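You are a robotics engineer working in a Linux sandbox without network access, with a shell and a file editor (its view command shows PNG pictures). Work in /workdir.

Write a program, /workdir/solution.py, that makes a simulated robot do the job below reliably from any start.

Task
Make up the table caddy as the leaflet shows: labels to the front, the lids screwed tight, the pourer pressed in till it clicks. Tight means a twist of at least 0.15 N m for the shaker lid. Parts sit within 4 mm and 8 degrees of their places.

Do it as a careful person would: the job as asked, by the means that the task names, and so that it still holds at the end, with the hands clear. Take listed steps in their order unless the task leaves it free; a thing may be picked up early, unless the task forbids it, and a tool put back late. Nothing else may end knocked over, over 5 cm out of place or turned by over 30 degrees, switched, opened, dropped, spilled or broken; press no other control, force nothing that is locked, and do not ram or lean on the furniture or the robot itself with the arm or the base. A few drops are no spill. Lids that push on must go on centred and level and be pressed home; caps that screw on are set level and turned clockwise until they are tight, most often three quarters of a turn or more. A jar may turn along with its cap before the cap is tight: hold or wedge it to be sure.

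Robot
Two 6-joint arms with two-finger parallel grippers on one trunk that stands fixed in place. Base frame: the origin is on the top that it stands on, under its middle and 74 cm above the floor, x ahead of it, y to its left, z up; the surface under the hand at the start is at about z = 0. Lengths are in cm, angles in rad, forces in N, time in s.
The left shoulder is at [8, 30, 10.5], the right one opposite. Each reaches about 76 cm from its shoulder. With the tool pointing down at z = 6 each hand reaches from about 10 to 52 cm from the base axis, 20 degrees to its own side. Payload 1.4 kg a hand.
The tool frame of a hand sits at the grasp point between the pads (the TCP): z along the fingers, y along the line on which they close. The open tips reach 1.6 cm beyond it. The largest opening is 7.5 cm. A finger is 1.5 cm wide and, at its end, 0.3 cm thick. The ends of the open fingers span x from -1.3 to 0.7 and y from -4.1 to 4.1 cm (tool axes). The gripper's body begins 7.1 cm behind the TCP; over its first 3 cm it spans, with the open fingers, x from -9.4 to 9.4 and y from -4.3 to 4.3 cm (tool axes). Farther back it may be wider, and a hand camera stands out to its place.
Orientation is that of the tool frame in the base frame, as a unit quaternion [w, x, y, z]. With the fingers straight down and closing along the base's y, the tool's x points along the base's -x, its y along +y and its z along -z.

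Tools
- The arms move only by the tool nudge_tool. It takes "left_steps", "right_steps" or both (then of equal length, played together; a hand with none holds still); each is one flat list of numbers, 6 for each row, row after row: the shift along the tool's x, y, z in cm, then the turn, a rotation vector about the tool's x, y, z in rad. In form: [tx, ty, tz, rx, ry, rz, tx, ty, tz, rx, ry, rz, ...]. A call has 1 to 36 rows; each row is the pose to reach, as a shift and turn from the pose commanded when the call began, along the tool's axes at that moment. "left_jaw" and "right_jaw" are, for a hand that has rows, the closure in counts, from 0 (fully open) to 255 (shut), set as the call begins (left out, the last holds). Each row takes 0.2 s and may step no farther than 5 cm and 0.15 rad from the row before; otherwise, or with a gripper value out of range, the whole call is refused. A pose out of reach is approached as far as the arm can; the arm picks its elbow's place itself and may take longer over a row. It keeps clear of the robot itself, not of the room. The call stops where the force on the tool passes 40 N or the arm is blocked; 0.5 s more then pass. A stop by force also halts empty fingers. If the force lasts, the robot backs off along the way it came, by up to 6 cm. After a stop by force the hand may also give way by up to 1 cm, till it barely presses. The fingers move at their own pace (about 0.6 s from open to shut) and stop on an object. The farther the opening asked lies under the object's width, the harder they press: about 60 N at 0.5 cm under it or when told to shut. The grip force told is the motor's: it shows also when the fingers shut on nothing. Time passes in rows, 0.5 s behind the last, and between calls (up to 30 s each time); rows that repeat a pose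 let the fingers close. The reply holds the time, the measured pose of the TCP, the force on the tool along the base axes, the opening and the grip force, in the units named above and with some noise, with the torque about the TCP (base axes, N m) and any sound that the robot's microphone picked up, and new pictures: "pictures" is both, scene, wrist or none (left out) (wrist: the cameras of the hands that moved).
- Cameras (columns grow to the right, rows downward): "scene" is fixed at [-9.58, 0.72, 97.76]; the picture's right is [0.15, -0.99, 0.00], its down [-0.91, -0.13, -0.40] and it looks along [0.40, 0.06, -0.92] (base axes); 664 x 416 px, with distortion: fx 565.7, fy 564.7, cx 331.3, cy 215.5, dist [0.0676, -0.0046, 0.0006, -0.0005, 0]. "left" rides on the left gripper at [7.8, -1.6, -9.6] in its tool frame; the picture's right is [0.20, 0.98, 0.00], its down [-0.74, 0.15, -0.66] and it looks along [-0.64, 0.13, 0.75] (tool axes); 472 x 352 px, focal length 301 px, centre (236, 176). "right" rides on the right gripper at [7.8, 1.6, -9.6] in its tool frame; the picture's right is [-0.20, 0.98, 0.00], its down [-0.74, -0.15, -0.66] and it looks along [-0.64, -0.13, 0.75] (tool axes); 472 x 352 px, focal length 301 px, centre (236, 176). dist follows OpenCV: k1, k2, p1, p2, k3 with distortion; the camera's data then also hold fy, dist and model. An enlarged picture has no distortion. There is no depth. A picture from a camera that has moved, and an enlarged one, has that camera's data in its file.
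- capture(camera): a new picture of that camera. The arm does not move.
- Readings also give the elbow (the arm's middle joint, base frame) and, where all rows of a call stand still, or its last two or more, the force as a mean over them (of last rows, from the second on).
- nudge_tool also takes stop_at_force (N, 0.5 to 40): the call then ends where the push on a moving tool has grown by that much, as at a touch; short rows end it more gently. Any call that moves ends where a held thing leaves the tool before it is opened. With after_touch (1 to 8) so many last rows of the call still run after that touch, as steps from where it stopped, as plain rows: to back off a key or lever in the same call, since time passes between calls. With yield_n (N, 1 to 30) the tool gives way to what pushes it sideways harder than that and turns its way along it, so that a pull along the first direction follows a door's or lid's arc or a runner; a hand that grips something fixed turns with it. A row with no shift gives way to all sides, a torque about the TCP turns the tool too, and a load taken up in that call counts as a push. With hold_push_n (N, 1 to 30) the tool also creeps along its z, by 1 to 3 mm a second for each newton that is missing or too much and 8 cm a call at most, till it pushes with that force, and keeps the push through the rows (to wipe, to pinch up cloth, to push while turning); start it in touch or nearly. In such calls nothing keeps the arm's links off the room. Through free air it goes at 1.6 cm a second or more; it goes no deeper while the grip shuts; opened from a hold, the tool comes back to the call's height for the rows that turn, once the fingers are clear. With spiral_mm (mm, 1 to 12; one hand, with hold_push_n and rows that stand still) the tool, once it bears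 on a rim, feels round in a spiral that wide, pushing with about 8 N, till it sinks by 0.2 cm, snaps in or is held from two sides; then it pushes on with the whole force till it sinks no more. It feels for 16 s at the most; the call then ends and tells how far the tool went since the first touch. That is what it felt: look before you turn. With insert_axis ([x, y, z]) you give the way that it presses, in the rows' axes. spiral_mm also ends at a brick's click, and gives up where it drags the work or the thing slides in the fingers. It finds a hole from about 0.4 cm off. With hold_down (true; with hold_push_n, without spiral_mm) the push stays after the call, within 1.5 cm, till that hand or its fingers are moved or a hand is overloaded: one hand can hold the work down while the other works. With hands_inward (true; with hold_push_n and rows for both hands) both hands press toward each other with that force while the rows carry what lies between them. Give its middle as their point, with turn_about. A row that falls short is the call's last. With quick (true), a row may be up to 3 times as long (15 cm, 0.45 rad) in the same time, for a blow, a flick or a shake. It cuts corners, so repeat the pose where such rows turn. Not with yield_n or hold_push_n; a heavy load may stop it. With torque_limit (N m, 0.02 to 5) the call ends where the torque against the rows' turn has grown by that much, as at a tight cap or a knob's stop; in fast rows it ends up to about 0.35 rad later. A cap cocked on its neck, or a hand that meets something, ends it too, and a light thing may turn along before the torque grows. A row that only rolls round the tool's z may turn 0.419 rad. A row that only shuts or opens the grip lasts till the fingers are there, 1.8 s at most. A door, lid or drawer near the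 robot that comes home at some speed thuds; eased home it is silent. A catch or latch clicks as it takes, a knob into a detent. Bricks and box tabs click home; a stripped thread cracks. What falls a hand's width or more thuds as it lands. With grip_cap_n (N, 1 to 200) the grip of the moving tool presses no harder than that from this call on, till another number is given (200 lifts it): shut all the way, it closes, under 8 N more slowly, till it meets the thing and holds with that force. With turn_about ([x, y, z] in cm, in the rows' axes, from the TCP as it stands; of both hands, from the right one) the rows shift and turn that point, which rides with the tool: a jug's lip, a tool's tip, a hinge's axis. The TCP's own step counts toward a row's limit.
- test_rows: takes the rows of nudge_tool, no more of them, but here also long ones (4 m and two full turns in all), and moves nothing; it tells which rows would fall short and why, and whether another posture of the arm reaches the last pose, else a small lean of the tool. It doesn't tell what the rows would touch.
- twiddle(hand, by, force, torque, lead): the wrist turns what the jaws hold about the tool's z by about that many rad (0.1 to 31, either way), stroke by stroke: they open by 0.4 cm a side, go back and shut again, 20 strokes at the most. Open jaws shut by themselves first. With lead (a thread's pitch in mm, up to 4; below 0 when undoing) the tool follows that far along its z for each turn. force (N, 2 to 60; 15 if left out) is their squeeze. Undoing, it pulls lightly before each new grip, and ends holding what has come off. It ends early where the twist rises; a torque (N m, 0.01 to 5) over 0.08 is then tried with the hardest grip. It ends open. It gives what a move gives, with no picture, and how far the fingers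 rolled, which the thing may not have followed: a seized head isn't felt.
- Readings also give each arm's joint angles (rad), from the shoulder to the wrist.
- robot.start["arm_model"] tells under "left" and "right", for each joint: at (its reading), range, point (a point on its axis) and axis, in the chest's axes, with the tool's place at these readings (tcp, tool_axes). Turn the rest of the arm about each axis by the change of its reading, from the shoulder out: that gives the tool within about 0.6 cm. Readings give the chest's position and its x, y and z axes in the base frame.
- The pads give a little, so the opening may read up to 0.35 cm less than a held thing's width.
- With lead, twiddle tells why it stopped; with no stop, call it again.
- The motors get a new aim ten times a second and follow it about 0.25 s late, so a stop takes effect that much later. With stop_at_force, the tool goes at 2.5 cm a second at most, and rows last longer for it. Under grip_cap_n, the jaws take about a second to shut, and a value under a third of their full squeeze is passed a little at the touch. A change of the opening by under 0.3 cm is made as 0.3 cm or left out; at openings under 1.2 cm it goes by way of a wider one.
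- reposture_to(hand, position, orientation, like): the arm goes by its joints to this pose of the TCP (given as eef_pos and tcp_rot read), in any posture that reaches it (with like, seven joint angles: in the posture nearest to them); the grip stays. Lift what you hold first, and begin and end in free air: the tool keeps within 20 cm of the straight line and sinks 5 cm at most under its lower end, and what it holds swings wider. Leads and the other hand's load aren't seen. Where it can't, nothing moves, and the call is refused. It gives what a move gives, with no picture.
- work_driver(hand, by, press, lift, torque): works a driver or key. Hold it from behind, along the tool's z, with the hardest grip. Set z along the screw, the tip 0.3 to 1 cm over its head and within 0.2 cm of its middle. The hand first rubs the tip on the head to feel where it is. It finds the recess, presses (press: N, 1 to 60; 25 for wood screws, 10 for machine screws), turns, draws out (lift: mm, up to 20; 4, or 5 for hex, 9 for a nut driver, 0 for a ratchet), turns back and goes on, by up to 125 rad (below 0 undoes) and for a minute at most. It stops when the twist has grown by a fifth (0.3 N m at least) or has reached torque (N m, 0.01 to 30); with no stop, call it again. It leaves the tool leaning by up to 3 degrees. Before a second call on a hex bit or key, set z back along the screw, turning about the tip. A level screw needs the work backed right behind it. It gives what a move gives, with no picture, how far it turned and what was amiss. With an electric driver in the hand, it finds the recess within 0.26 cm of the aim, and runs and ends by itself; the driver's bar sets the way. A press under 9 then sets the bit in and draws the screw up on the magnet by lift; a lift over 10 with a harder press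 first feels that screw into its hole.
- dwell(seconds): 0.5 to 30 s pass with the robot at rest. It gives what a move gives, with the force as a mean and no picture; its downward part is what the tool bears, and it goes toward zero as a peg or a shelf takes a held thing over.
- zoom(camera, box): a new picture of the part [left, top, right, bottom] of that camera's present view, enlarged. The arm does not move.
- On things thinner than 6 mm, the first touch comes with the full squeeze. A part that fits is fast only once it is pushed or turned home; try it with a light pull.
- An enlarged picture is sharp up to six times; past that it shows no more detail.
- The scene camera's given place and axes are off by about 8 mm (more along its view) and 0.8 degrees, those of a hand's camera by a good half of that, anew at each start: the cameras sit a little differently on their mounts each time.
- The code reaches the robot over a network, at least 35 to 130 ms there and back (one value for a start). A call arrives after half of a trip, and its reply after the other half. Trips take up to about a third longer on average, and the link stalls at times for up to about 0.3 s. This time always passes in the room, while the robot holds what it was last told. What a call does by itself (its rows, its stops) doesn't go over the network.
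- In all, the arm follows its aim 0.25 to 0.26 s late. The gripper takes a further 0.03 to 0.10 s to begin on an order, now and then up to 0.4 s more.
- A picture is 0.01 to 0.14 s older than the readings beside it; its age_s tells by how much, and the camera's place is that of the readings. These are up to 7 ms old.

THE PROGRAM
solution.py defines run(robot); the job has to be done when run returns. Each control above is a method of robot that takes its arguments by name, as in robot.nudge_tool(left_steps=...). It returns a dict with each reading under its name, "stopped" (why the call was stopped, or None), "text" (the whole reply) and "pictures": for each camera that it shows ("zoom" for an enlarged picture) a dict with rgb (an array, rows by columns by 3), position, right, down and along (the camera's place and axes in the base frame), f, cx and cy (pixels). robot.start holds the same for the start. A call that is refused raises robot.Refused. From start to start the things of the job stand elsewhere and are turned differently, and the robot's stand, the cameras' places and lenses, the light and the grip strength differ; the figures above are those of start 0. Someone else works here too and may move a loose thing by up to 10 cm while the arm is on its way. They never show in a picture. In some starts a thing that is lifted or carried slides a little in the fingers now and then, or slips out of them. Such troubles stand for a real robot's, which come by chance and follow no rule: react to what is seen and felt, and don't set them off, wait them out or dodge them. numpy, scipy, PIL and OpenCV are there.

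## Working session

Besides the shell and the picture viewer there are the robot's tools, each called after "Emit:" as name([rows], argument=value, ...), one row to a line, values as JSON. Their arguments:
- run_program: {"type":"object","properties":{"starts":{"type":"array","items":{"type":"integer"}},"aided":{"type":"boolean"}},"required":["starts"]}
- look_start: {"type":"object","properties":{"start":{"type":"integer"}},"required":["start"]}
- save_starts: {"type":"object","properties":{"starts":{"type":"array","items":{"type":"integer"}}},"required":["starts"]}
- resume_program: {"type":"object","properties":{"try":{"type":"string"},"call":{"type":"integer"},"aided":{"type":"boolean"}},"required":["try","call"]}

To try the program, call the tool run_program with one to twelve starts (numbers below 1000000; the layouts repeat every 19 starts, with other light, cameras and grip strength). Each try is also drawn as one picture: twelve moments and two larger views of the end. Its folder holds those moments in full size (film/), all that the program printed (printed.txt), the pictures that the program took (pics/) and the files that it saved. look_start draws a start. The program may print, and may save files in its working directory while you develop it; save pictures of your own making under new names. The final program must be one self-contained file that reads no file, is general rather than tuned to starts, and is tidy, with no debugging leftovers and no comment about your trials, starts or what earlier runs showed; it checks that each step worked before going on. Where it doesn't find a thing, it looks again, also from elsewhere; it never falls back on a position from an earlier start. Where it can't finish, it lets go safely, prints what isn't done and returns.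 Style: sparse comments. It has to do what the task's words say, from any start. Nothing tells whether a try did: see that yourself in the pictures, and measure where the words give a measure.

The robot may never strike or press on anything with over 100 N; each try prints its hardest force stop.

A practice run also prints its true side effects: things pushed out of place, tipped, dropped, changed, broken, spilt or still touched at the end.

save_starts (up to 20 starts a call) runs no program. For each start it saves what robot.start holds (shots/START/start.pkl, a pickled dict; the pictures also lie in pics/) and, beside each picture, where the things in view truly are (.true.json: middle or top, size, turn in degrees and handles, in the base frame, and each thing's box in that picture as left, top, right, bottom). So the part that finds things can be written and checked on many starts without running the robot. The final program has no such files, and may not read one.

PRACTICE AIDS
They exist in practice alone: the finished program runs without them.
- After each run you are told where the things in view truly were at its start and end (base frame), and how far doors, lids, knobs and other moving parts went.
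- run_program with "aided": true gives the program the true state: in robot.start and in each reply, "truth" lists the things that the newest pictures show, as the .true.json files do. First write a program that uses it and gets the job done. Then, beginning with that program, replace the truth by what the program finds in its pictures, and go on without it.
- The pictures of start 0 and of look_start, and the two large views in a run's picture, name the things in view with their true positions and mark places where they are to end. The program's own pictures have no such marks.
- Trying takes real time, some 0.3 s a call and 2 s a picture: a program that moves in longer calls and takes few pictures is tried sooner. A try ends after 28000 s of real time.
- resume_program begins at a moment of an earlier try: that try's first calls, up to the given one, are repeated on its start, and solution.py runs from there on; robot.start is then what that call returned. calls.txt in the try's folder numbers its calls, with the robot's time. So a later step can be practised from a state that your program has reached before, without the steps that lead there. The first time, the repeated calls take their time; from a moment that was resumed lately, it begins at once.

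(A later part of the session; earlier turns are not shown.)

```bash
cd /workdir && cat src/d_room.py src/e_arm.py
```

```text
from c_shapes import *  # BUILD


# ---------------------------------------------------------------- the room

@dataclass(eq=False)
class Thing:
    name: str
    kind: Kind
    T: np.ndarray
    faced: bool = False  # whether it is known which side its label is on

    @property
    def middle(self):
        return apply(self.T, self.kind.middle)

    def solids(self):
        return [Solid(self.T @ s.T, s.half, s.corner) for s in self.kind.solids]

    def spheres(self):
        """Small spheres over its surface, in its own frame."""
        out = []
        for s in self.kind.solids:
            r = min(0.5, s.half.min())
            P = grid(*(np.linspace(r - h, h - r, int(1.3 * (h - r) + 1.99)) for h in s.half))
            d = s.distance(P)
            P[:, :2] -= unit(P[:, :2]) * np.maximum(d + r, 0)[:, None]
            out.append(np.c_[apply(s.T, P), np.full(len(P), r)][d > -r - 0.1])
        return np.concatenate(out)


class Room:
    """What is known to stand on the table."""

    def __init__(self):
        self.things, self.unknown = [], []
        self.fixtures = [slab((-40, -13, 0), (9, 13, 100))]
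        self.fixtures += [slab((-4, y - 6, 0), (12, y + 6, 12)) for y in (-30, 30)]

    def __getitem__(self, name):
        return next((thing for thing in self.things if thing.name == name), None)

    def add(self, thing):
        self.things.append(thing)
        return thing

    def solids(self, skip=()):
        return self.fixtures + self.unknown + [s for thing in self.things if thing not in skip for s in thing.solids()]

    def floor(self, p):
        """Height of the board or table under a point."""
        boards = [thing for thing in self.things if thing.kind is BOARD]
        return BOARD_TOP * any((np.abs(apply(inv(b.T), p)[:2]) < BOARD.solids[0].half[:2]).all() for b in boards)


def clearance(P, radii, solids, most=4.0):
    """For each set of spheres P (sets, spheres, 3), the gap to the table and the solids, up to most."""
    gap = np.minimum((P[..., 2] - radii).min(1), most)
    lo, hi = (P - radii[:, None]).min(1), (P + radii[:, None]).max(1)
    for s in solids:
        span, centre = np.abs(s.T[:3, :3]) @ s.half, s.T[:3, 3]
        near = np.flatnonzero(np.maximum(lo - centre - span, centre - span - hi).max(1) < np.maximum(gap, -0.5))
        if len(near):
            gap[near] = np.minimum(gap[near], (s.distance((P[near] - centre) @ s.T[:3, :3]) - radii).min(1))
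    return gap
from d_room import *  # BUILD
from scipy.sparse.csgraph import dijkstra


# ---------------------------------------------------------------- the arms

# What sets an arm apart from its readings: foot, joint zeros, sag per N m, backlash, the camera's seat.
ERROR_MEAN = np.r_[0.2, 0, -0.07, np.zeros(6), 0, 7.5e-4, 7e-4, 0.0044, 0.0124, 0.016,
                   -0.002, -1e-4, 0, -1e-4, -2e-4, -6e-4, np.zeros(6)]
ERROR_SPREAD = np.r_[[0.06] * 3, 0.007, 0.006, 0.007, 0.028, 0.025, 0.048, 1e-5, 3e-4, 6e-4, 0.002, 0.004, 0.008,
                     [5e-4] * 6, 0.25, 0.32, 0.6, 0.006, 0.004, 0.004]
HOME = backward(pose(FLANGE[:3, :3], (33.7, 0, 12)))
FULL_OPENING = 7.5


def picture_pose(picture):
    axes = np.c_[picture["right"], picture["down"], picture["along"]]
    return pose(Rotation.from_matrix(axes).as_matrix(), picture["position"])


class Arm:
    """One arm. Joint angles are those that its motors read; poses are where the tool truly is."""

    def __init__(self, robot, side, room):
        self.robot, self.side, self.sign, self.room = robot, side, SIDES[side], room
        self.foot, self.errors = shift((6.0, 30.0 * self.sign, 0.0)), ERROR_MEAN.copy()
        self.way, self.held, self.grip, self.other = np.zeros(6), None, None, None
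        self.margin, self.random = 2.5, np.random.default_rng(0)
        self.note(robot.start)
        self.aim = self.read
        self.lens = Shot(robot.start["pictures"][side], None)
        self.seat = inv(self.read) @ picture_pose(robot.start["pictures"][side])
        self.postures, self.cameras = self.stances(), (None, None)

    def note(self, reply):
        self.reply, self.opening = reply, reply[self.side + "_opening"]
        turn = Rotation.from_quat(np.roll(reply[self.side + "_tcp_rot"], -1))
        self.read = pose(turn.as_matrix(), reply[self.side + "_eef_pos"])
        self.q = backward(inv(self.foot) @ self.read)
        if self.held:
            self.held.T = self.tool() @ self.grip

    def base(self, errors):
        return self.foot @ shift(errors[..., :3] + forward(HOME)[0][:3, 3] - forward(HOME + errors[..., 3:9])[0][..., :3, 3])

    def true_joints(self, q, way, errors):
        return q + errors[..., 3:9] + errors[..., 9:15] * gravity_torques(q) + errors[..., 15:21] * way

    def tool(self, q=None, way=0.0, errors=None):
        q, way = (self.q, self.way) if q is None else (q, way)
        errors = self.errors if errors is None else errors
        return self.base(errors) @ forward(self.true_joints(q, way, errors))[0]

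    def mount(self, errors=None):
        return self.seat @ twist((self.errors if errors is None else errors)[..., 21:])

    def solve(self, T, way=0.0):
        true = q = backward(inv(self.base(self.errors)) @ T)
        for _ in range(2):
            q = q + true - self.true_joints(q, way, self.errors)
        return q

    def leeway(self, q):
        return np.minimum(room_to_limits(q), room_to_limits(q + self.errors[3:9]) + 0.01)

    # ------------------------------------------------------------ room to move

    def spheres(self, Q, opening, load=None):
        T, joints, axes = forward(Q + self.errors[3:9] + self.errors[9:15] * gravity_torques(Q))
        hand = hand_spheres(self.sign, opening)
        hand = hand if load is None else np.r_[hand, load]
        elbow, wrist, centre = joints[:, 2], joints[:, 3], joints[:, 4]
        links = [elbow + (wrist - elbow) * t for t in (0.25, 0.5, 0.75, 1.0)]
        links += [centre + axes[:, 4] * d for d in (0.0, 3.5, 6.5)] + [(wrist + centre) / 2 + axes[:, 4] * 5]
        P = np.concatenate([apply(T, hand[:, :3]), np.stack(links, 1)], 1)
        return apply(self.base(self.errors), P), np.r_[hand[:, 3], [4.2] * 4, [3.5] * 4]

    def load(self):
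        if not self.held:
            return None
        spheres = self.held.spheres()
        return np.c_[apply(self.grip, spheres[:, :3]), spheres[:, 3]]

    def outline(self):
        P, radii = self.spheres(self.q[None], self.opening, self.load())
        return [slab(part.min(0) - 3, part.max(0) + 3) for part in (P[0, :-8], P[0, -8:])]

    def obstacles(self, skip=()):
        return self.room.solids((self.held, *skip)) + self.other.outline()

    def gaps(self, Q, opening=None, skip=(), load=None):
        opening, solids = self.opening if opening is None else opening, self.obstacles(skip)
        parts = np.array_split(Q, len(Q) // 1000 + 1)
        return np.concatenate([clearance(*self.spheres(part, opening, load), solids) for part in parts])

    def trace(self, a, b, step, turn):
        """Joint angles on the straight way from a to b, close enough for the given tool steps."""
        T = self.tool(np.linspace(a, b, 9))
        far, turned = apart(T[:-1], T[1:])
        return np.linspace(a, b, int(8 * max(far.max() / step, turned.max() / turn)) + 2)

    def route(self, goal):
        """Corners of a free way to the goal. A load is kept low and level."""
        ends, load, solids = np.array([self.q, goal]), self.load(), self.obstacles()
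        tools, slack = self.tool(ends), np.minimum(self.gaps(ends, load=load) - 0.15, self.margin)
        ups = (tools @ self.grip)[:, :3, 2] if self.held else None

        def free(Q):
            T = self.tool(Q)
            need = [s + 0.25 * np.maximum(norm(T[:, :3, 3] - end[:3, 3], axis=1) - 1, 0) for s, end in zip(slack, tools)]
            ok = clearance(*self.spheres(Q, self.opening, load), solids) >= np.minimum(np.min(need, 0), self.margin)
            return ok & ((T @ self.grip)[:, 2, 2] > ups[:, 2].min() - 0.25) if self.held else ok

        if free(self.trace(self.q, goal, 1.2, 0.1)).all():
            return [goal]
        for spread in (0.5, 1.0, 2.0):
            t, noise = self.random.random((1500, 1)), self.random.normal(size=(1500, 6))
            Q = self.q + t * (goal - self.q) + noise * spread * (0.3, 0.25, 0.2, 0.3, 0.2, 0.4)
            Q[:, 3] = np.minimum(Q[:, 3], UPPER[3] - 0.06)
            Q = Q[self.leeway(Q) > 0][:700]
            Q = np.r_[ends, Q[free(Q)][:160]]
            T = self.tool(Q)
            cost = norm(T[:, None, :3, 3] - T[:, :3, 3], axis=2) + 8 * norm(Q[:, None] - Q, axis=2) + 4
            if self.held:
                cost *= 1 + np.maximum(T[:, None, 2, 3], T[:, 2, 3]) / 12
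            checked = set()
            while len(checked) < 250:
                length, before = dijkstra(cost, indices=1, return_predecessors=True)
                if np.isinf(length[0]):
                    break
                way = [0]
                while way[-1] != 1:
                    way.append(before[way[-1]])
                for i, j in zip(way, way[1:]):
                    if (i, j) not in checked:
                        checked.add((i, j))
                        if not free(self.trace(Q[i], Q[j], 1.2, 0.1)).all():
                            cost[i, j] = cost[j, i] = np.inf
                            break
                else:
                    return list(Q[way[1:]])
        return None

    # ------------------------------------------------------------ moving

    def send(self, aims, jaw=None, **options):
        """Plays one call's rows and keeps track of the pose that is commanded after it."""
        rows = {self.side + "_steps": untwist(inv(self.aim) @ np.array(aims)).ravel().tolist()}
        if jaw is not None:
            rows[self.side + "_jaw"] = int(np.clip(round(255 * (1 - jaw / FULL_OPENING)), 0, 255))
        before = self.q
        self.note(self.robot.nudge_tool(**rows, **options))
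        self.way = np.clip(self.way + (self.q - before) / 0.004, -1, 1)
        self.aim = self.read if self.reply["stopped"] else aims[-1]
        return self.reply["stopped"]

    def play(self, Q, **options):
        """Runs through joint angles, a row each; tells why it stopped early, if it did."""
        aims = self.foot @ forward(np.asarray(Q))[0]
        for part in np.array_split(aims, (len(aims) + 35) // 36):
            if self.send(part, **options):
                return self.reply["stopped"]
        return None

    def aimed(self):
        return backward(inv(self.foot) @ self.aim)

    def travel(self, goal):
        corners = self.route(goal)
        if corners is None:
            raise Trouble(f"no free way for the {self.side} arm")
        step, turn = (2.0, 0.09) if self.held else (3.5, 0.13)
        corners = [self.aimed()] + corners
        Q = np.concatenate([self.trace(a, b, step, turn)[1:] for a, b in zip(corners, corners[1:])])
        Q = np.r_[[corners[0]] * 2, Q, [goal] * 2]
        stopped = self.play((Q[:-2] + Q[1:-1] + Q[2:]) / 3)
        self.way = np.where(np.abs(goal - corners[-2]) > 0.01, np.sign(goal - corners[-2]), self.way)
        if stopped:
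            raise Trouble(f"the {self.side} arm was stopped on its way: {stopped}")

    def line(self, A, B, step=1.0, turn=0.08):
        far, turned = apart(A, B)
        t = np.linspace(0, 1, int(max(far / step, turned / turn)) + 2)[1:]
        T = between(A, B, t)
        T[:, :3, 3] = A[:3, 3] + np.outer(t, B[:3, 3] - A[:3, 3])
        return self.solve(T)

    def glide(self, T, step=1.0, **options):
        """Moves the tool straight to a pose."""
        Q = self.line(self.tool(self.aimed()), T, step)
        if not (room_to_limits(Q) > -0.04).all():
            raise Trouble(f"out of the {self.side} arm's reach")
        return self.play(np.r_[Q, Q[-1:]], **options)

    def settle(self, T, near=0.05):
        """Creeps through the joints' friction till the tool is at T."""
        start = self.aimed()
        for _ in range(10):
            far, turned = apart(self.tool(), T)
            if far < near and turned < near / 8:
                return
            miss = self.solve(T, self.way) - self.q
            turning_back = (miss * self.way < 0) & (np.abs(miss) > 0.0008)
            step = miss + 0.002 * np.sign(miss) * turning_back
            if self.play(self.trace(self.aimed(), start + np.clip(self.aimed() + step - start, -0.05, 0.05), 1.0, 0.1)):
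                return

    def jaws(self, opening, **options):
        self.send([self.aim] * 4, opening, **options)

    def rise(self):
        """Takes the hand straight up, leaning it outward as far as its wrist needs."""
        start, across = self.aim, rot(2, self.q[0])
        leans = across @ rot(1, -np.arange(0, 1.2, 0.02)) @ across.T
        Q = []
        for z in np.arange(start[2, 3], max(26.0, start[2, 3] + 1), 1.5):
            options = backward(inv(self.foot) @ pose(leans @ start[:3, :3], (*start[:2, 3], z)))
            Q += list(options[room_to_limits(options) > 0][:1])
        Q = [self.q] + Q
        self.play(np.concatenate([self.trace(a, b, 2.0, 0.1) for a, b in zip(Q, Q[1:])]))

    def park(self):
        rest = np.array([0.9 * self.sign, -0.5, 0.0, -0.25, 0.0, 0.0])
        if np.abs(self.q - rest).max() > 0.05:
            self.travel(rest)

    # ------------------------------------------------------------ seeing

    def blinds(self):
        """Convex pieces of the hand, in its camera's frame."""
        return [apply(inv(self.mount()), piece) for piece in finger_corners(self.opening)]

    def look(self, around=None):
        """A picture from the hand camera, enlarged round the given points."""
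        half, centre = self.lens.size / 2, None
        if around is not None:
            uv = np.clip(self.lens.pixels(apply(inv(self.tool() @ self.mount()), around)), 0, self.lens.size)
            half = half * np.clip(((uv.max(0) - uv.min(0) + 24) / self.lens.size).max(), 0.2, 1)
            centre = np.clip((uv.max(0) + uv.min(0)) / 2, half, self.lens.size - half)
        if half[0] < 0.45 * self.lens.size[0]:
            box = np.r_[np.ceil(centre - half), np.floor(centre + half)].tolist()
            picture = self.robot.zoom(camera=self.side, box=box)["pictures"]["zoom"]
        else:
            picture = self.robot.capture(camera=self.side)["pictures"][self.side]
        shot = Shot(picture, None)
        shot.arm, shot.way = self, self.way
        shot.q = backward(inv(self.foot) @ picture_pose(picture) @ inv(self.seat))
        shot.T = self.tool(shot.q, shot.way) @ self.mount()
        for piece in self.blinds():
            shot.cover(piece, 0.008 * self.margin ** 2)
        return shot

    def stances(self):
        """Many postures from which the camera looks down on the table."""
        Q = self.random.uniform((-1.7, -0.9, -1.0, -1.9, -1.25, -1.9), (1.7, 1.3, 1.1, -0.12, 1.25, 1.9), (160000, 6))
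        T = self.foot @ forward(Q)[0]
        x, y, z = T[:, :3, 3].T
        keep = (z > 6) & (z < 38) & (x > 10) & (x < 56) & (y * self.sign > -20) & (T[:, 2, 2] < -0.35)
        return Q[keep & ((T @ self.seat)[:, 2, 2] < -0.25)]

    def sights(self, points):
        """For each stance: the camera's place, and which of the points are in its picture."""
        if self.cameras[0] is not self.errors:
            self.cameras = self.errors, self.tool(self.postures) @ self.mount()
        self.lens.covered[:] = 0
        for piece in self.blinds():
            self.lens.cover(piece, 0.04)
        self.lens.covered[:8], self.lens.covered[:, :8], self.lens.covered[:, -8:] = 1, 1, 1
        Q = apply(inv(self.cameras[1]), points)
        return self.cameras[1][:, :3, 3], self.lens.open_at(self.lens.pixels(Q)) & (Q[..., 2] > 4)

    def take_stance(self, merit, bonus=None):
        """Goes to the free stance of most merit; bonus(i) may add to that of the best few."""
        merit = merit - 0.04 * norm(self.postures - self.q, axis=1)
        best = np.argsort(-merit)[:1500]
        best = best[self.gaps(self.postures[best], load=self.load()) > self.margin + 0.5]
        if self.held:
            best = best[(self.tool(self.postures[best]) @ self.grip)[:, 2, 2] > min(0.7, self.held.T[2, 2] - 0.2)]
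        best = best[:40]
        if bonus:
            best = best[np.argsort([-merit[i] - bonus(i) for i in best])]
        for i in best[:4]:
            if self.route(self.postures[i]):
                self.travel(self.postures[i])
                return i
        raise Trouble(f"the {self.side} arm finds no place to look from")
```

```bash
cd /workdir && cat src/f_calib.py src/h_bench.py dev/harness.py dev/xlib.py dev/x2.py dev/data.py dev/common.py dev/build.py
```

```text
from e_arm import *  # BUILD


# ---------------------------------------------------------------- calibration on the caddy

def screen_off(shot, things):
    shot.screens = [(thing, thing.T, faces) for thing in things for faces in thing.kind.shape.bodies]
    return shot


def find_caddy(shot):
    places = grid(np.arange(24, 46, 0.6), np.arange(-22, 27, 0.6), (-0.08, 0, 0.08))
    poses = pose(rot(2, places[:, 2]), places * (1, 1, 0))
    score = sum(edge_scores(CADDY.shape, part, shot, 4, 200)[0] for part in (poses, shift((0, 0, 2)) @ poses))
    fits = [lock_on_caddy(shot, poses[i], 0.06) for i in distinct(places, score, 2.5, 5)]
    return max(fits, key=lambda fit: fit.score * fit.support)


def lock_on_caddy(shot, T, reach):
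    starts = sweep(CADDY.shape, T, shot, reach) if reach else [T]
    fits = [fit_edges(CADDY.shape, start, [shot], stiffness(2, 2, 2, 0.1, 0.1, 0.1)) for start in starts]
    return max(fits, key=lambda fit: fit.score * fit.support)


class Calibration:
    """Finds the caddy's place and both arms' errors from how the caddy appears in their pictures."""

    def __init__(self, arms, caddy):
        self.arms, self.caddy, self.sightings = arms, caddy, {arm: [] for arm in arms}
        self.place = np.r_[caddy.T[:2, 3], 0.0]

    def add(self, shot, fit):
        if fit.amount < 60 or fit.support < 0.6:
            return False
        doubt = np.linalg.inv(fit.info + 1e-3 * np.eye(6)) + np.linalg.inv(stiffness(0.03, 0.03, 0.03, 1e-3, 4e-3, 1e-3))
        self.sightings[shot.arm].append((shot.q, shot.way, inv(shot.T) @ fit.T, np.linalg.cholesky(np.linalg.inv(doubt)).T))
        return True

    def misses(self, arm, X):
        q, way, seen, weight = (np.array(part) for part in zip(*self.sightings[arm]))
        caddy, errors = pose(rot(2, X[:, 2]), X[:, :3] * (1, 1, 0))[:, None], X[:, None, 3:]
        return (weight @ untwist(inv(caddy) @ arm.tool(q, way, errors) @ arm.mount(errors) @ seen)[..., None])[..., 0]

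    def update(self):
        n = len(ERROR_MEAN)
        mean, hold = np.r_[self.place, ERROR_MEAN, ERROR_MEAN], 1 / np.r_[5, 5, 0.05, ERROR_SPREAD, ERROR_SPREAD] ** 2
        x = np.concatenate([self.place] + [arm.errors for arm in self.arms])
        for scale in (100, 30, 10, 5, 5):
            H, g = np.diag(hold), hold * (x - mean)
            for k, arm in enumerate(self.arms):
                if self.sightings[arm]:
                    own = np.r_[0:3, 3 + n * k:3 + n * (k + 1)]
                    r = self.misses(arm, x[own] + 1e-5 * np.eye(n + 4, n + 3, -1))
                    r = (r / np.sqrt(1 + (r[0] ** 2).sum(1, keepdims=True) / scale ** 2)).reshape(n + 4, -1)
                    J = (r[1:] - r[0]) / 1e-5
                    H[np.ix_(own, own)] += J @ J.T
                    g[own] += J @ r[0]
            x = x - np.linalg.solve(H, g)
        self.place, self.caddy.T = x[:3], pose(rot(2, x[2]), (x[0], x[1], 0))
        for arm, errors in zip(self.arms, x[3:].reshape(2, n)):
            arm.errors = errors

    def good(self, arm):
        if not self.sightings[arm]:
            return 0
        return int((norm(self.misses(arm, np.r_[self.place, arm.errors][None])[0], axis=1) < 6).sum())
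from f_calib import *  # BUILD


# ---------------------------------------------------------------- getting to know the table

class Bench:
    """The two arms and what they have found out."""

    def __init__(self, robot):
        self.robot, self.room = robot, Room()
        self.arms = [Arm(robot, side, self.room) for side in SIDES]
        self.arms[0].other, self.arms[1].other = self.arms[::-1]
        self.caddy = self.calibration = None
        self.shots = []

    def use(self, arm):
        arm.other.park()
        return arm

    def wake(self):
        self.room.unknown = [slab((14, -75, 0), (70, 75, 16)),
                             slab((0, -75, 0), (20, 75, 32), T=shift((43, 0, 0)) @ spin(1, np.pi / 6))]
        for arm in self.arms:
            arm.rise()
            arm.jaws(0)
        for arm in self.arms:
            arm.park()
        self.search_caddy()
        for arm in self.arms:
            self.study_caddy(self.use(arm), 5)

    def search_caddy(self):
        for y, arm in itertools.product((0, 12, -12), self.arms):
            points = grid((27, 43), y + np.arange(-24, 25, 6), (3,))
            eyes, seen = self.use(arm).sights(points)
            arm.take_stance(3 * seen.mean(1) + unit(eyes - points.mean(0))[:, 2])
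            fit = find_caddy(arm.look())
            if fit.support > 0.68 and fit.amount > 200:
                self.caddy = self.room.add(Thing("caddy", CADDY, fit.T))
                self.calibration = Calibration(self.arms, self.caddy)
                self.calibration.add(self.sight_caddy(arm)[0], fit)
                return self.calibration.update()
        raise Trouble("the caddy is not to be seen")

    def sight_caddy(self, arm):
        shot = screen_off(arm.look(), [thing for thing in self.room.things if thing is not self.caddy])
        self.shots.append(shot)
        return shot, lock_on_caddy(shot, self.caddy.T, 0.16 if self.calibration.good(arm) < 3 else 0.04)

    def study_caddy(self, arm, count):
        """Looks at the caddy from postures unlike those so far."""
        points = apply(self.caddy.T, grid((-5, 5), (-14, -5, 5, 14), (3,)))
        tried, goal = [q for q, *_ in self.calibration.sightings[arm]], self.calibration.good(arm) + count
        for _ in range(2 * count):
            eyes, seen = arm.sights(points)
            far = norm(eyes - points.mean(0), axis=1)
            novelty = np.min([norm((arm.postures - q) * (1.5, 1, 1, 1.5, 1.5, 0.6), axis=1) for q in tried or [arm.q]], 0)
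            i = arm.take_stance(novelty - 0.03 * far - 10 * np.maximum(0.75 - seen.mean(1), 0) - (far > 42)
                                - ((eyes[:, 2] - 3) / far < 0.5))
            tried.append(arm.postures[i])
            if self.calibration.add(*self.sight_caddy(arm)):
                self.calibration.update()
            if self.calibration.good(arm) >= goal:
                return
        raise Trouble(f"the {arm.side} arm could not be calibrated")
import pickle,time as _time,traceback
np.set_printoptions(precision=2,suppress=True,linewidth=200)
class Logged:
    def __init__(s,robot):
        s._r=robot; s.start=robot.start; s.Refused=robot.Refused; s.log=[('start',{},dict(robot.start))]; s.truth={}; s._t(robot.start)
    def _t(s,r):
        for t in r.get('truth') or []:
            if 'size' in t: s.truth[t['name'] if 'lid' not in t['name'] else 'lid %.0f %.0f'%(t['centre'][0],t['centre'][1])]=t
    def __getattr__(s,n):
        def f(**k):
            r=getattr(s._r,n)(**k); s._t(r); s.log.append((n,k,{a:({c:dict(p) for c,p in b.items()} if a=='pictures' else b) for a,b in r.items()})); return r
        return f
_run=run
def run(robot):
    global ROBOT
    ROBOT=R=Logged(robot); t=_time.process_time()
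    try: _run(R)
    except Exception: print(traceback.format_exc()[-1500:])
    finally:
        print('calls',len(R.log),'cpu %.0f'%(_time.process_time()-t)); pickle.dump(R.log,open('log.pkl','wb'))
DOWN=np.diag([-1.,1,-1])
def tT(t): return pose(rot(2,np.radians(t['yaw']+90)),[t['centre'][0],t['centre'][1],t['foot_top_z'][0] if t['name']!='table number sign' else t['centre'][2]-7.1])
KINDS={'shaker lid':LID,'cheese shaker':SHAKER,'chilli shaker':SHAKER,'oregano shaker':SHAKER,'oil cruet':CRUET,'oil pourer':POURER,'table number sign':SIGN,'sign rest':REST,'caddy leaflet':LEAFLET,'white parts board':BOARD,'grey parts board':BOARD}
def tell(a,tag,T=None):
    r=a.reply; h=a.side
    print(tag,'| stop',r['stopped'],'F',r[h+'_force'],'M',r[h+'_wrist_torque'],'op',r[h+'_opening'],r[h+'_grip_force'],'' if T is None else 'err %s'%(np.r_[a.tool()[:3,3]-T[:3,3],untwist(inv(T)@a.tool())[3:]*57.3]),[k+':'+str(v) for k,v in r.items() if 'sound' in k or 'heard' in k])
def truth(a,name):
    r=a.robot.capture(camera=a.side)
    for t in r['truth']:
        if t['name']==name and norm(np.array(t['centre'])[:2]-a.tool()[:2,3])<6: print('    truth',name,t['centre'],t['yaw'],t['tilt'],t['foot_top_z']); return t
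def settle(a,T,n=2,tag='settle'):
    n=len(ROBOT.log); a.settle(T); tell(a,'   settle %d'%(len(ROBOT.log)-n),T)
def best(b,T0,T1,G,ups=(0,4)):
    out=[]
    for a in b.arms:
        L=np.min([a.leeway(a.solve(shift([0,0,u])@T@G)) for T in (T0,T1) for u in ups],0); L=np.minimum(L,.2)-.2*(1+G[:,2,2]); out.append((L.max(),a.side,a,G[L.argmax()]))
    return max(out)[2:]
def pick(b,a,th,G,w,up=4):
    b.use(a); T=th.T@G; a.jaws(min(7.5,w+2.4)); a.travel(a.solve(T@shift([0,0,-up]))); tell(a,'pre',T@shift([0,0,-up])); a.look(apply(th.T,th.kind.corners))
    a.glide(T); tell(a,'down',T); settle(a,T,1); a.look(apply(th.T,th.kind.corners)); a.jaws(0); tell(a,'shut',T); a.grip=inv(a.tool())@th.T; a.held=th
    a.glide(shift([0,0,up])@T); tell(a,'lift'); a.look(apply(th.T,th.kind.corners))
def regrip(a):
    t=truth(a,a.held.name)
    if t:
        T=a.held.T.copy(); T[:3,3]+=np.array(t['centre'])-a.held.middle; print('    held off',T[:3,3]-a.held.T[:3,3]); a.grip=inv(a.tool())@T; a.held.T=T
def prepare(robot):
    b=Bench(robot); b.wake()
    for a in b.arms:
        b.use(a); P=grid(np.arange(14,60,5),b.caddy.T[1,3]+a.sign*np.arange(12,50,5),[3]); cov=np.zeros(len(P))
        for k in range(2): e,s=a.sights(P); i=a.take_stance((s*.1**cov).mean(1)*3); cov+=s[i]; a.look()
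    for k,t in robot.truth.items():
        if t['name'] in KINDS:
            T=tT(t)
            if t['name']=='caddy leaflet' : T[2,3]=0
            b.room.add(Thing(t['name'],KINDS[t['name']],T))
    b.room.unknown=[]
    for a in b.arms: b.study_caddy(b.use(a),5); a.margin=1.3
    print('caddy',b.calibration.place,robot.truth['table caddy']['centre'],[b.calibration.good(a) for a in b.arms]); return b
def grips(h,n,tilts=(0,)): return np.array([pose(rot(2,y*2*np.pi/n)@rot(1,t)@DOWN,[0,0,h]) for y in range(n) for t in tilts])
def put_jar(b,name,key,h,tilts=(0,)):
    th=b.room[name]; goal=b.caddy.T@shift([POCKET_X,POCKETS[key],1.0]); a,G=best(b,th.T,goal,grips(h,4,tilts)); print('==',name,a.side)
    pick(b,a,th,G,4.6); regrip(a); T=goal@inv(a.grip); H=shift([0,0,3.3])@T; a.travel(a.solve(H)); tell(a,'hover',H); settle(a,H,2); truth(a,name); a.look()
    a.send([shift([0,0,-z])@a.aim for z in np.arange(.4,4.1,.4)],stop_at_force=8); tell(a,'insert',T); truth(a,name)
    a.held=None; a.jaws(6); tell(a,'open',T); th.T=goal; a.glide(T@shift([0,0,-4.5])); truth(a,name)

def run(robot):
    b=prepare(robot)
    put_jar(b,'cheese shaker','cheese',4.8)
    jar=b.room['cheese shaker']; t=robot.truth['cheese shaker']; jar.T[:2,3]=t['centre'][:2]
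    lid=min([t for t in b.room.things if t.kind is LID and t.T[1,3]>b.caddy.T[1,3]],key=lambda t:norm(t.T[:2,3]-jar.T[:2,3])); a=b.arms[0]
    G=grips(1.9,24); L=a.leeway(a.solve(lid.T@G)); g=a.gaps(np.nan_to_num(a.solve(lid.T@G)),6.6,(lid,)); G=G[(np.minimum(L,.2)+np.minimum(g,.3)).argmax()]
    pick(b,a,lid,G,4.4); regrip(a); seat=jar.T@shift([0,0,7.6]); ang=np.arange(-np.pi,np.pi,.05); Q=a.solve(seat@spin(2,ang)@inv(a.grip)); ok=a.leeway(Q)>0.02; k=np.where(ok,Q[:,5],-9).argmax()
    seat=seat@spin(2,ang[k]); H=shift([0,0,1.2])@seat@inv(a.grip); a.travel(a.solve(H)); settle(a,H,2); truth(a,'shaker lid'); a.look()
    S=seat@inv(a.grip); c=shift(jar.T[:3,3]); a.glide(shift([0,0,-.7])@S,.3); tell(a,'set',S); truth(a,'shaker lid'); z=0
    for stroke in range(5):
        for i in range(6):
            Q=a.solve(shift([0,0,z-.7])@c@spin(2,-i*.6-np.arange(1,7)*.1)@inv(c)@S)
            a.play(Q,torque_limit=.35); t=[t for t in a.robot.capture(camera='left')['truth'] if t['name']=='shaker lid' and t['centre'][2]>5][0]; r=a.reply
            print('turn %.2f z %.2f'%(a.q[5],a.tool()[2,3]),r['left_force'],r['left_wrist_torque'],t['centre'],t['yaw'],t['tilt'],r['stopped'])
            if a.reply['stopped']: print(a.reply['text'][-300:]); break
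        stop=a.reply['stopped']; truth(a,'cheese shaker'); C=a.tool(); z=C[2,3]-S[2,3]; a.look(); a.glide(C); a.held=None; a.jaws(5.8); tell(a,'open')
        if stop: break
        a.play(a.solve(shift([0,0,z])@c@spin(2,np.arange(-35,1)*.1)@inv(c)@S)); a.jaws(0); tell(a,'shut')
    a.glide(shift([0,0,3])@a.tool()); truth(a,'shaker lid'); truth(a,'cheese shaker'); a.look()
from common import *
CAL=pickle.load(open('/workdir/v/c6.pkl','rb'))
HOME=backward(inv(shift([6,30,0]))@pose(np.diag([-1.,1,-1]),[39.7,29.7,12]))
def load(run,tags=None):
    L=pickle.load(open(run+'/log.pkl','rb')); out=[]
    for h in SIDES:
        x=CAL[run,h]; base=shift([6,30*SIDES[h],0]); es=[(i,e) for i,e in enumerate(L) if i and e.get('h')==h]
        M=twist(np.mean([untwist(inv(read_pose(e['r'],h))@cam_pose(e['pic'])) for i,e in es if e['tag']=='cal'],0)); mount=M@twist(x[12:18])
        for i,e in es:
            if tags and not e['tag'].startswith(tags): continue
            q=backward(inv(base)@cam_pose(e['pic'])@inv(M)); way=np.clip((e['path'][-1]-e['path'][-2])/.02,-1,1)
            T=base@shift(forward(HOME)[0][:3,3]-forward(HOME+x[6:12])[0][:3,3])@twist(x[:6])@forward(q+x[6:12]+x[18:24]*gravity_torques(q)+x[24:30]*way)[0]
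            s=Shot(e['pic'],T@mount); s.tag,s.i,s.h,s.mount,s.opening,s.run=e['tag'],i,h,mount,e['r'][h+'_opening'],run
            for p in finger_corners(s.opening): s.cover(apply(inv(mount),p),0.015)
            out.append(s)
    return L[0]['things'],out
def upright(t):
    return pose(rot(2,np.radians(t['yaw']+90)),[t['centre'][0],t['centre'][1],t['centre'][2]-t['size'][2]/2])
def rectify(s,T,lo,hi,px=40):
    """Picture of the plane x=0 of frame T: columns along -y, rows along -z."""
    ys=np.arange(hi[0],lo[0],-1/px); zs=np.arange(hi[1],lo[1],-1/px); P=np.stack(np.broadcast_arrays(0,ys[None],zs[:,None]),-1).astype(float)
    uv=s.project(apply(T,P.reshape(-1,3))).reshape(P.shape[:2]+(2,)).astype(np.float32)
    return cv2.remap(s.rgb[:,:,::-1].copy(),uv[...,0],uv[...,1],cv2.INTER_CUBIC)
def ruler(im,lo,hi,px=40):
    for z in np.arange(np.ceil(lo[1]),hi[1]): r=int((hi[1]-z)*px); cv2.line(im,(0,r),(8,r),(0,0,255)); cv2.putText(im,str(int(z)),(9,r+4),0,.35,(0,0,255))
    for y in np.arange(np.ceil(lo[0]),hi[0]): c=int((hi[0]-y)*px); cv2.line(im,(c,0),(c,8),(0,0,255)); cv2.line(im,(c,im.shape[0]-8),(c,im.shape[0]),(0,0,255))
    return im
import sys,pickle,glob,time; sys.path[:0]=['/workdir/src','/workdir/dev']
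from c_shapes import *
from mont import mont
np.set_printoptions(precision=2,suppress=True,linewidth=200)
RUNS=sorted(glob.glob('/workdir/runs/00[67]_start*'),key=lambda s:int(s.split('start')[1]))
def quat(q): return Rotation.from_quat([q[1],q[2],q[3],q[0]]).as_matrix()
def read_pose(r,h): return pose(quat(r[h+'_tcp_rot']),r[h+'_eef_pos'])
def cam_pose(p): return pose(Rotation.from_matrix(np.c_[p['right'],p['down'],p['along']]).as_matrix(),p['position'])
def draw(shot,items,sc=1,im=None):
    if im is None: im=cv2.resize(shot.rgb[:,:,::-1],None,fx=sc,fy=sc,interpolation=cv2.INTER_CUBIC)
    for shape,T,*col in items:
        i=shape.seen(apply(inv(T),shot.eye)); P=apply(T,shape.P[i]); uv=shot.project(P); ok=shot.open_at(uv)&(apply(inv(shot.T),P)[:,2]>1)
        for p in uv[ok]: cv2.circle(im,tuple(np.round(((p+.5)*sc-.5)*16).astype(int).tolist()),10,col[0] if col else (255,0,255),-1,cv2.LINE_AA,4)
    return im
import sys,glob,re
# build.py [extra files...]: joins src/*.py (and the extras) into solution.py
parts=[open(f).read() for f in sorted(glob.glob('/workdir/src/*.py'))+sys.argv[1:]]
imports=[]; out=[]
for i,p in enumerate(parts):
    lines=[l for l in p.split('\n') if not l.endswith('# BUILD')]
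    if 0<i<len(parts)-len(sys.argv[1:]):
        imports+=[l for l in lines if re.match(r'(from|import) ',l)]; lines=[l for l in lines if not re.match(r'(from|import) ',l)]
    out.append('\n'.join(lines).strip('\n'))
a='from scipy.spatial.transform import Rotation'
out[0]=out[0].replace(a,'\n'.join(sorted(set(imports+[a]))))
open('/workdir/solution.py','w').write('\n\n\n'.join(out)+'\n')
```

```bash
cd /workdir && cat dev/lay.py dev/show.py dev/mont.py; python dev/lay.py 1 3 11 12 15 18 5; ls v | head -80; ls runs
```

```text
import json,sys,pickle,glob
for s in map(int,sys.argv[1:]):
    T={}
    for c in ['scene','left','right']:
        for t in json.load(open(f'shots/{s}/pics/000_{c}.true.json'))['things']:
            T[(t['name'],tuple(t['centre']))]=t
    d=pickle.load(open(f'shots/{s}/start.pkl','rb'))
    print('==',s,'L',d['left_eef_pos'],d['left_tcp_rot'],'R',d['right_eef_pos'],d['right_tcp_rot'],'cam',d['pictures']['scene']['position'],d['pictures']['scene']['f'])
    for k,t in sorted(T.items()):
        if 'size' in t: print('  ',t['name'],t['centre'],'y',t['yaw'],'t',t['tilt'],t['foot_top_z'], {a:b for a,b in t.items() if a not in('name','centre','yaw','tilt','foot_top_z','box','size')} or '')
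import sys,pickle,cv2,numpy as np; sys.path.insert(0,'dev')
from mont import mont
# show.py out cols scale pattern runs...
ims=[]
for run in sys.argv[5:]:
    L=pickle.load(open(f'runs/{run}/log.pkl','rb'))
    for i,e in enumerate(L):
        if i and any(e['tag'].startswith(p) for p in sys.argv[4].split(',')):
            im=e['pic']['rgb'][:,:,::-1].copy(); cv2.putText(im,f"{run[-7:]} {i} {e['tag']} f{e['pic']['f']:.0f}",(3,12),0,.45,(0,0,255)); ims.append(im)
cv2.imwrite(sys.argv[1],mont(ims,int(sys.argv[2]),float(sys.argv[3])))
import sys, cv2, numpy as np
def mont(imgs, cols, scale=1.0):
    h=max(i.shape[0] for i in imgs); w=max(i.shape[1] for i in imgs)
    rows=(len(imgs)+cols-1)//cols
    out=np.zeros((rows*h,cols*w,3),np.uint8)
    for k,i in enumerate(imgs):
        out[k//cols*h:k//cols*h+i.shape[0],k%cols*w:k%cols*w+i.shape[1]]=i
    if scale!=1: out=cv2.resize(out,None,fx=scale,fy=scale,interpolation=cv2.INTER_CUBIC if scale>1 else cv2.INTER_AREA)
    return out
if __name__=='__main__':
    out,cols,scale=sys.argv[1],int(sys.argv[2]),float(sys.argv[3])
    imgs=[]
    for f in sys.argv[4:]:
        i=cv2.imread(f); cv2.putText(i,f.split('/')[-3][-12:]+' '+f.split('/')[-1][:-4] if f.count('/')>1 else f,(3,12),0,0.4,(0,0,255),1); imgs.append(i)
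    cv2.imwrite(out,mont(imgs,cols,scale))
== 1 L [39.72, 29.68, 11.69] [-0.007, 0.0, 1.0, -0.002] R [39.7, -29.8, 12.23] [-0.011, 0.0, 1.0, -0.002] cam [ -9.78 -70.71 117.08] 565.7
   caddy leaflet [63.2, -2.0, 13.3] y -90.0 t 0 [0.0, 26.5] 
   cheese shaker [26.4, 19.4, 4.9] y -176.0 t 0 [0.8, 9.0] 
   chilli shaker [39.9, 33.1, 4.9] y -164.0 t 0 [0.8, 9.0] 
   grey parts board [36.5, -29.8, 1.1] y -90.0 t 0 [0.0, 2.3] 
   oil cruet [57.9, -28.6, 2.3] y -117.0 t 90 [0.0, 4.6] 
   oil pourer [29.0, -34.2, 4.1] y -90.0 t 0 [0.9, 7.3] 
   oregano shaker [46.9, -24.6, 4.9] y -38.0 t 0 [0.8, 9.0] 
   shaker lid [28.5, -25.2, 1.7] y -90.0 t 0 [0.8, 2.7] 
   shaker lid [32.1, 34.2, 1.7] y -148.0 t 0 [0.8, 2.7] 
   shaker lid [34.1, 22.0, 1.7] y -6.0 t 0 [0.8, 2.7] 
   sign rest [36.0, -29.7, 2.6] y -90.0 t 0 [0.8, 4.3] 
   table caddy [37.7, -2.0, 2.5] y -90.0 t 0 [0.0, 5.0] 
   table number sign [36.0, -29.7, 8.4] y -90.0 t 0 [1.3, 15.5] 
   white parts board [37.3, 27.8, 0.4] y -82.0 t 0 [0.0, 0.8] 
== 3 L [39.42, 29.68, 11.74] [-0.013, 0.0, 1.0, -0.002] R [39.53, -29.66, 12.21] [-0.016, 0.001, 1.0, 0.002] cam [  0.14 -22.36 109.03] 482.5
   caddy leaflet [56.7, 4.6, 13.3] y -90.0 t 0 [0.0, 26.5] 
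   cheese shaker [34.8, 29.0, 4.9] y -148.0 t 0 [0.8, 9.0] 
   chilli shaker [32.6, 36.9, 4.9] y -71.0 t 0 [0.8, 9.0] 
   grey parts board [31.7, -20.0, 1.1] y -90.0 t 0 [0.0, 2.3] 
   oil cruet [41.6, -38.6, 2.3] y -1.0 t 90 [0.0, 4.7] 
   oil pourer [24.2, -24.5, 4.1] y -90.0 t 0 [0.9, 7.3] 
   oregano shaker [31.7, -27.8, 4.9] y 75.0 t 0 [0.8, 9.0] 
   shaker lid [23.7, -15.5, 1.7] y -90.0 t 0 [0.8, 2.7] 
   shaker lid [23.9, 33.6, 1.7] y -124.0 t 0 [0.8, 2.7] 
   shaker lid [25.7, 40.2, 1.7] y -90.0 t 0 [0.8, 2.7] 
   sign rest [31.2, -20.0, 2.6] y -90.0 t 0 [0.8, 4.3] 
   table caddy [32.7, 8.0, 2.5] y -90.0 t 0 [0.0, 5.0] 
   table number sign [31.2, -20.0, 8.4] y -90.0 t 0 [1.3, 15.5] 
   white parts board [31.7, 36.0, 0.4] y -90.0 t 0 [0.0, 0.8] 
== 11 L [39.65, 29.68, 11.79] [-0.008, 0.0, 1.0, -0.002] R [39.7, -29.9, 12.31] [-0.01, 0.003, 1.0, 0.002] cam [-33.69  73.93 156.28] 565.7
   caddy leaflet [62.2, -4.9, 13.3] y -90.0 t 0 [0.0, 26.5] 
   cheese shaker [41.2, 22.3, 4.9] y -177.0 t 0 [0.8, 9.0] 
   chilli shaker [40.1, 36.4, 4.7] y 141.0 t 16 [-0.2, 9.5] 
   grey parts board [36.2, -30.0, 1.1] y -88.0 t 0 [0.0, 2.3] 
   oil cruet [36.1, -50.0, 2.4] y -77.0 t 90 [0.0, 4.7] 
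   oil pourer [28.9, -34.8, 4.1] y -88.0 t 0 [0.9, 7.3] 
   oregano shaker [46.3, -23.0, 4.9] y -22.0 t 0 [0.8, 9.0] 
   shaker lid [28.1, -25.9, 1.7] y -88.0 t 0 [0.8, 2.7] 
   shaker lid [30.7, 30.2, 1.7] y -90.0 t 0 [0.8, 2.7] 
   sign rest [35.7, -30.1, 2.6] y -88.0 t 0 [0.8, 4.3] 
   table caddy [37.7, -2.0, 2.5] y -90.0 t 0 [0.0, 5.0] 
   table number sign [35.7, -30.1, 8.4] y -88.0 t 0 [1.3, 15.5] 
   white parts board [36.7, 26.0, 0.4] y -90.0 t 0 [0.0, 0.8] 
== 12 L [39.6, 29.66, 12.12] [-0.009, 0.0, 1.0, -0.003] R [39.74, -30.04, 12.59] [-0.005, 0.006, 1.0, -0.003] cam [-61.2  192.57  75.02] 565.7
   caddy leaflet [61.5, 5.8, 13.3] y -90.0 t 0 [0.0, 26.5] 
   cheese shaker [56.3, 39.5, 2.3] y -92.0 t 90 [0.0, 4.6] 
   chilli shaker [41.8, 34.1, 4.9] y -47.0 t 0 [0.8, 9.0] 
   grey parts board [36.2, -24.0, 1.1] y -93.0 t 0 [0.0, 2.3] 
   oil cruet [56.8, -31.0, 3.0] y -90.0 t 90 [-0.3, 6.2] 
   oil pourer [28.5, -28.1, 4.1] y -93.0 t 0 [0.9, 7.3] 
   oregano shaker [45.3, -22.2, 4.9] y 85.0 t 0 [0.8, 9.0] 
   shaker lid [29.2, -20.9, 1.7] y -99.0 t 0 [0.8, 2.7] 
   shaker lid [30.7, 26.8, 1.7] y -90.0 t 0 [0.8, 2.7] 
   shaker lid [30.7, 35.2, 1.7] y -90.0 t 0 [0.8, 2.7] 
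   sign rest [35.7, -24.0, 2.6] y -93.0 t 0 [0.8, 4.3] 
   table caddy [37.7, 3.0, 2.5] y -90.0 t 0 [0.0, 5.0] 
   table number sign [35.7, -24.0, 8.4] y -93.0 t 0 [1.3, 15.5] 
   white parts board [36.7, 31.0, 0.4] y -90.0 t 0 [0.0, 0.8] 
== 15 L [39.68, 29.62, 11.67] [-0.007, 0.001, 1.0, -0.003] R [17.71, -53.32, 12.13] [-0.002, 0.001, 1.0, -0.003] cam [-10.86  28.83  86.73] 418.9
   caddy leaflet [62.8, -9.4, 13.3] y -92.0 t 0 [0.0, 26.5] 
   cheese shaker [45.6, 8.0, 4.9] y -20.0 t 0 [0.8, 9.0] 
   chilli shaker [38.6, 12.7, 4.9] y 62.0 t 0 [0.8, 9.0] 
   grey parts board [32.6, -41.2, 1.1] y -91.0 t 0 [0.0, 2.3] 
   oil cruet [38.6, -48.1, 7.1] y -81.0 t 0 [0.8, 13.4] 
   oil pourer [23.3, -42.0, 2.0] y -79.0 t 90 [0.6, 3.5] 
   oregano shaker [42.8, -30.6, 4.6] y 90.0 t 20 [-0.1, 9.2] 
   shaker lid [24.7, -36.5, 1.7] y -91.0 t 0 [0.8, 2.7] 
   shaker lid [26.6, 8.7, 1.7] y 81.0 t 0 [0.8, 2.7] 
   shaker lid [30.1, 21.1, 1.7] y -97.0 t 0 [0.8, 2.7] 
   sign rest [32.1, -41.1, 2.6] y -91.0 t 0 [0.8, 4.3] 
   table caddy [37.7, -12.0, 2.5] y -90.0 t 0 [0.0, 5.0] 
   table number sign [32.1, -41.1, 8.4] y -91.0 t 0 [1.3, 15.5] 
   white parts board [35.5, 16.2, 0.4] y -97.0 t 0 [0.0, 0.8] 
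== 18 L [24.59, 49.0, 11.69] [-0.004, 0.0, 1.0, 0.004] R [39.6, -29.64, 12.29] [-0.013, -0.001, 1.0, 0.003] cam [-1.42 66.74 84.28] 429.1
   caddy leaflet [63.2, 8.0, 13.3] y -90.0 t 0 [0.0, 26.5] 
   cheese shaker [48.5, 27.8, 4.9] y -111.0 t 0 [0.8, 9.0] 
   chilli shaker [40.8, 46.5, 4.7] y -42.0 t 16 [-0.2, 9.5] 
   grey parts board [35.1, -20.2, 1.1] y -88.0 t 0 [0.0, 2.3] 
   oil cruet [57.1, -23.2, 3.0] y 89.0 t 90 [-0.3, 6.2] 
   oil pourer [26.5, -23.1, 2.0] y -80.0 t 90 [0.6, 3.5] 
   oregano shaker [42.2, -13.5, 4.9] y 33.0 t 0 [0.8, 9.0] 
   shaker lid [27.0, -16.0, 1.7] y -88.0 t 0 [0.8, 2.7] 
   shaker lid [30.2, 31.4, 1.7] y -88.0 t 0 [0.8, 2.7] 
   shaker lid [31.5, 43.5, 1.7] y -147.0 t 0 [0.8, 2.7] 
   sign rest [34.6, -20.2, 2.6] y -88.0 t 0 [0.8, 4.3] 
   table caddy [37.7, 8.0, 2.5] y -90.0 t 0 [0.0, 5.0] 
   table number sign [34.6, -20.2, 8.4] y -88.0 t 0 [1.3, 15.5] 
   white parts board [36.0, 35.9, 0.4] y -88.0 t 0 [0.0, 0.8] 
== 5 L [39.71, 29.65, 11.8] [-0.007, 0.001, 1.0, -0.003] R [39.7, -29.64, 12.3] [-0.011, 0.0, 1.0, 0.003] cam [ 4.   60.97 76.84] 389.9
   caddy leaflet [61.8, -2.2, 13.3] y -90.0 t 0 [0.0, 26.5] 
   cheese shaker [44.3, 18.2, 4.9] y 5.0 t 0 [0.8, 9.0] 
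   chilli shaker [42.8, 31.9, 4.9] y 84.0 t 0 [0.8, 9.0] 
   grey parts board [36.6, -29.2, 1.1] y -87.0 t 0 [0.0, 2.3] 
   oil cruet [45.6, -30.9, 7.1] y -15.0 t 0 [0.8, 13.4] 
   oil pourer [29.5, -31.0, 2.0] y 57.0 t 90 [0.6, 3.5] 
   oregano shaker [47.8, -21.9, 4.9] y 103.0 t 0 [0.8, 9.0] 
   shaker lid [28.3, -25.2, 1.7] y -87.0 t 0 [0.8, 2.7] 
   shaker lid [30.2, 21.9, 1.7] y -93.0 t 0 [0.8, 2.7] 
   shaker lid [31.2, 35.6, 1.6] y -113.0 t 19 [-0.2, 3.4] 
   sign rest [36.1, -29.2, 2.6] y -87.0 t 0 [0.8, 4.3] 
   table caddy [37.7, -2.0, 2.5] y -90.0 t 0 [0.0, 5.0] 
   table number sign [36.1, -29.2, 8.4] y -87.0 t 0 [1.3, 15.5] 
   white parts board [36.4, 25.7, 0.4] y -93.0 t 0 [0.0, 0.8] 
a.png
b.png
b1.png
b2.png
b3.png
c1.pkl
c3.pkl
c6.pkl
cal1.pkl
cal1r.pkl
m_board.pkl.png
m_cruet.pkl.png
m_gboard.pkl.png
m_jar.pkl.png
m_leaflet.pkl.png
m_lid.pkl.png
m_pourer.pkl.png
m_rest.pkl.png
m_sign.pkl.png
o1.txt
o2.txt
002_start1
003_start14
004_start0
004_start4
005_start14
006_start13
006_start18
007_start0
007_start1
007_start10
007_start11
007_start12
007_start15
007_start17
007_start3
007_start5
007_start6
007_start7
007_start9
008_start4
009_start4
010_start4
```

View /workdir/start0/pics/000_scene.png

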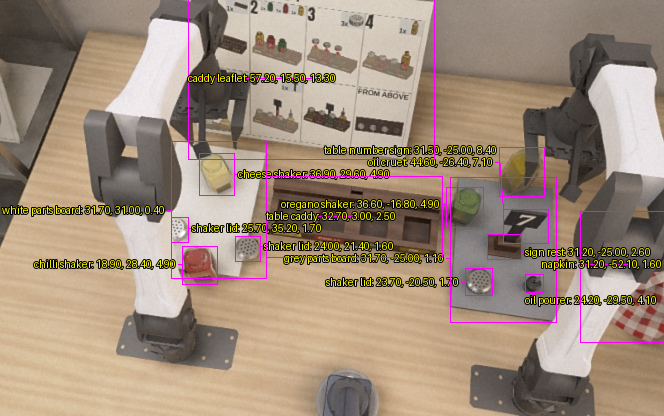

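```bash
cd /workdir && ls runs/010_start4 runs/010_start4/film | head -40; python dev/show.py v/a.png 4 0.9 survey 006_start18 007_start11
```

```text
runs/010_start4:
calls.txt
film
film.png
log.pkl
pics
printed.txt
solution.py

runs/010_start4/film:
00_0s.png
01_20s.png
02_40s.png
03_64s.png
04_87s.png
05_109s.png
06_143s.png
07_171s.png
08_202s.png
09_240s.png
10_289s.png
11_337s.png
```

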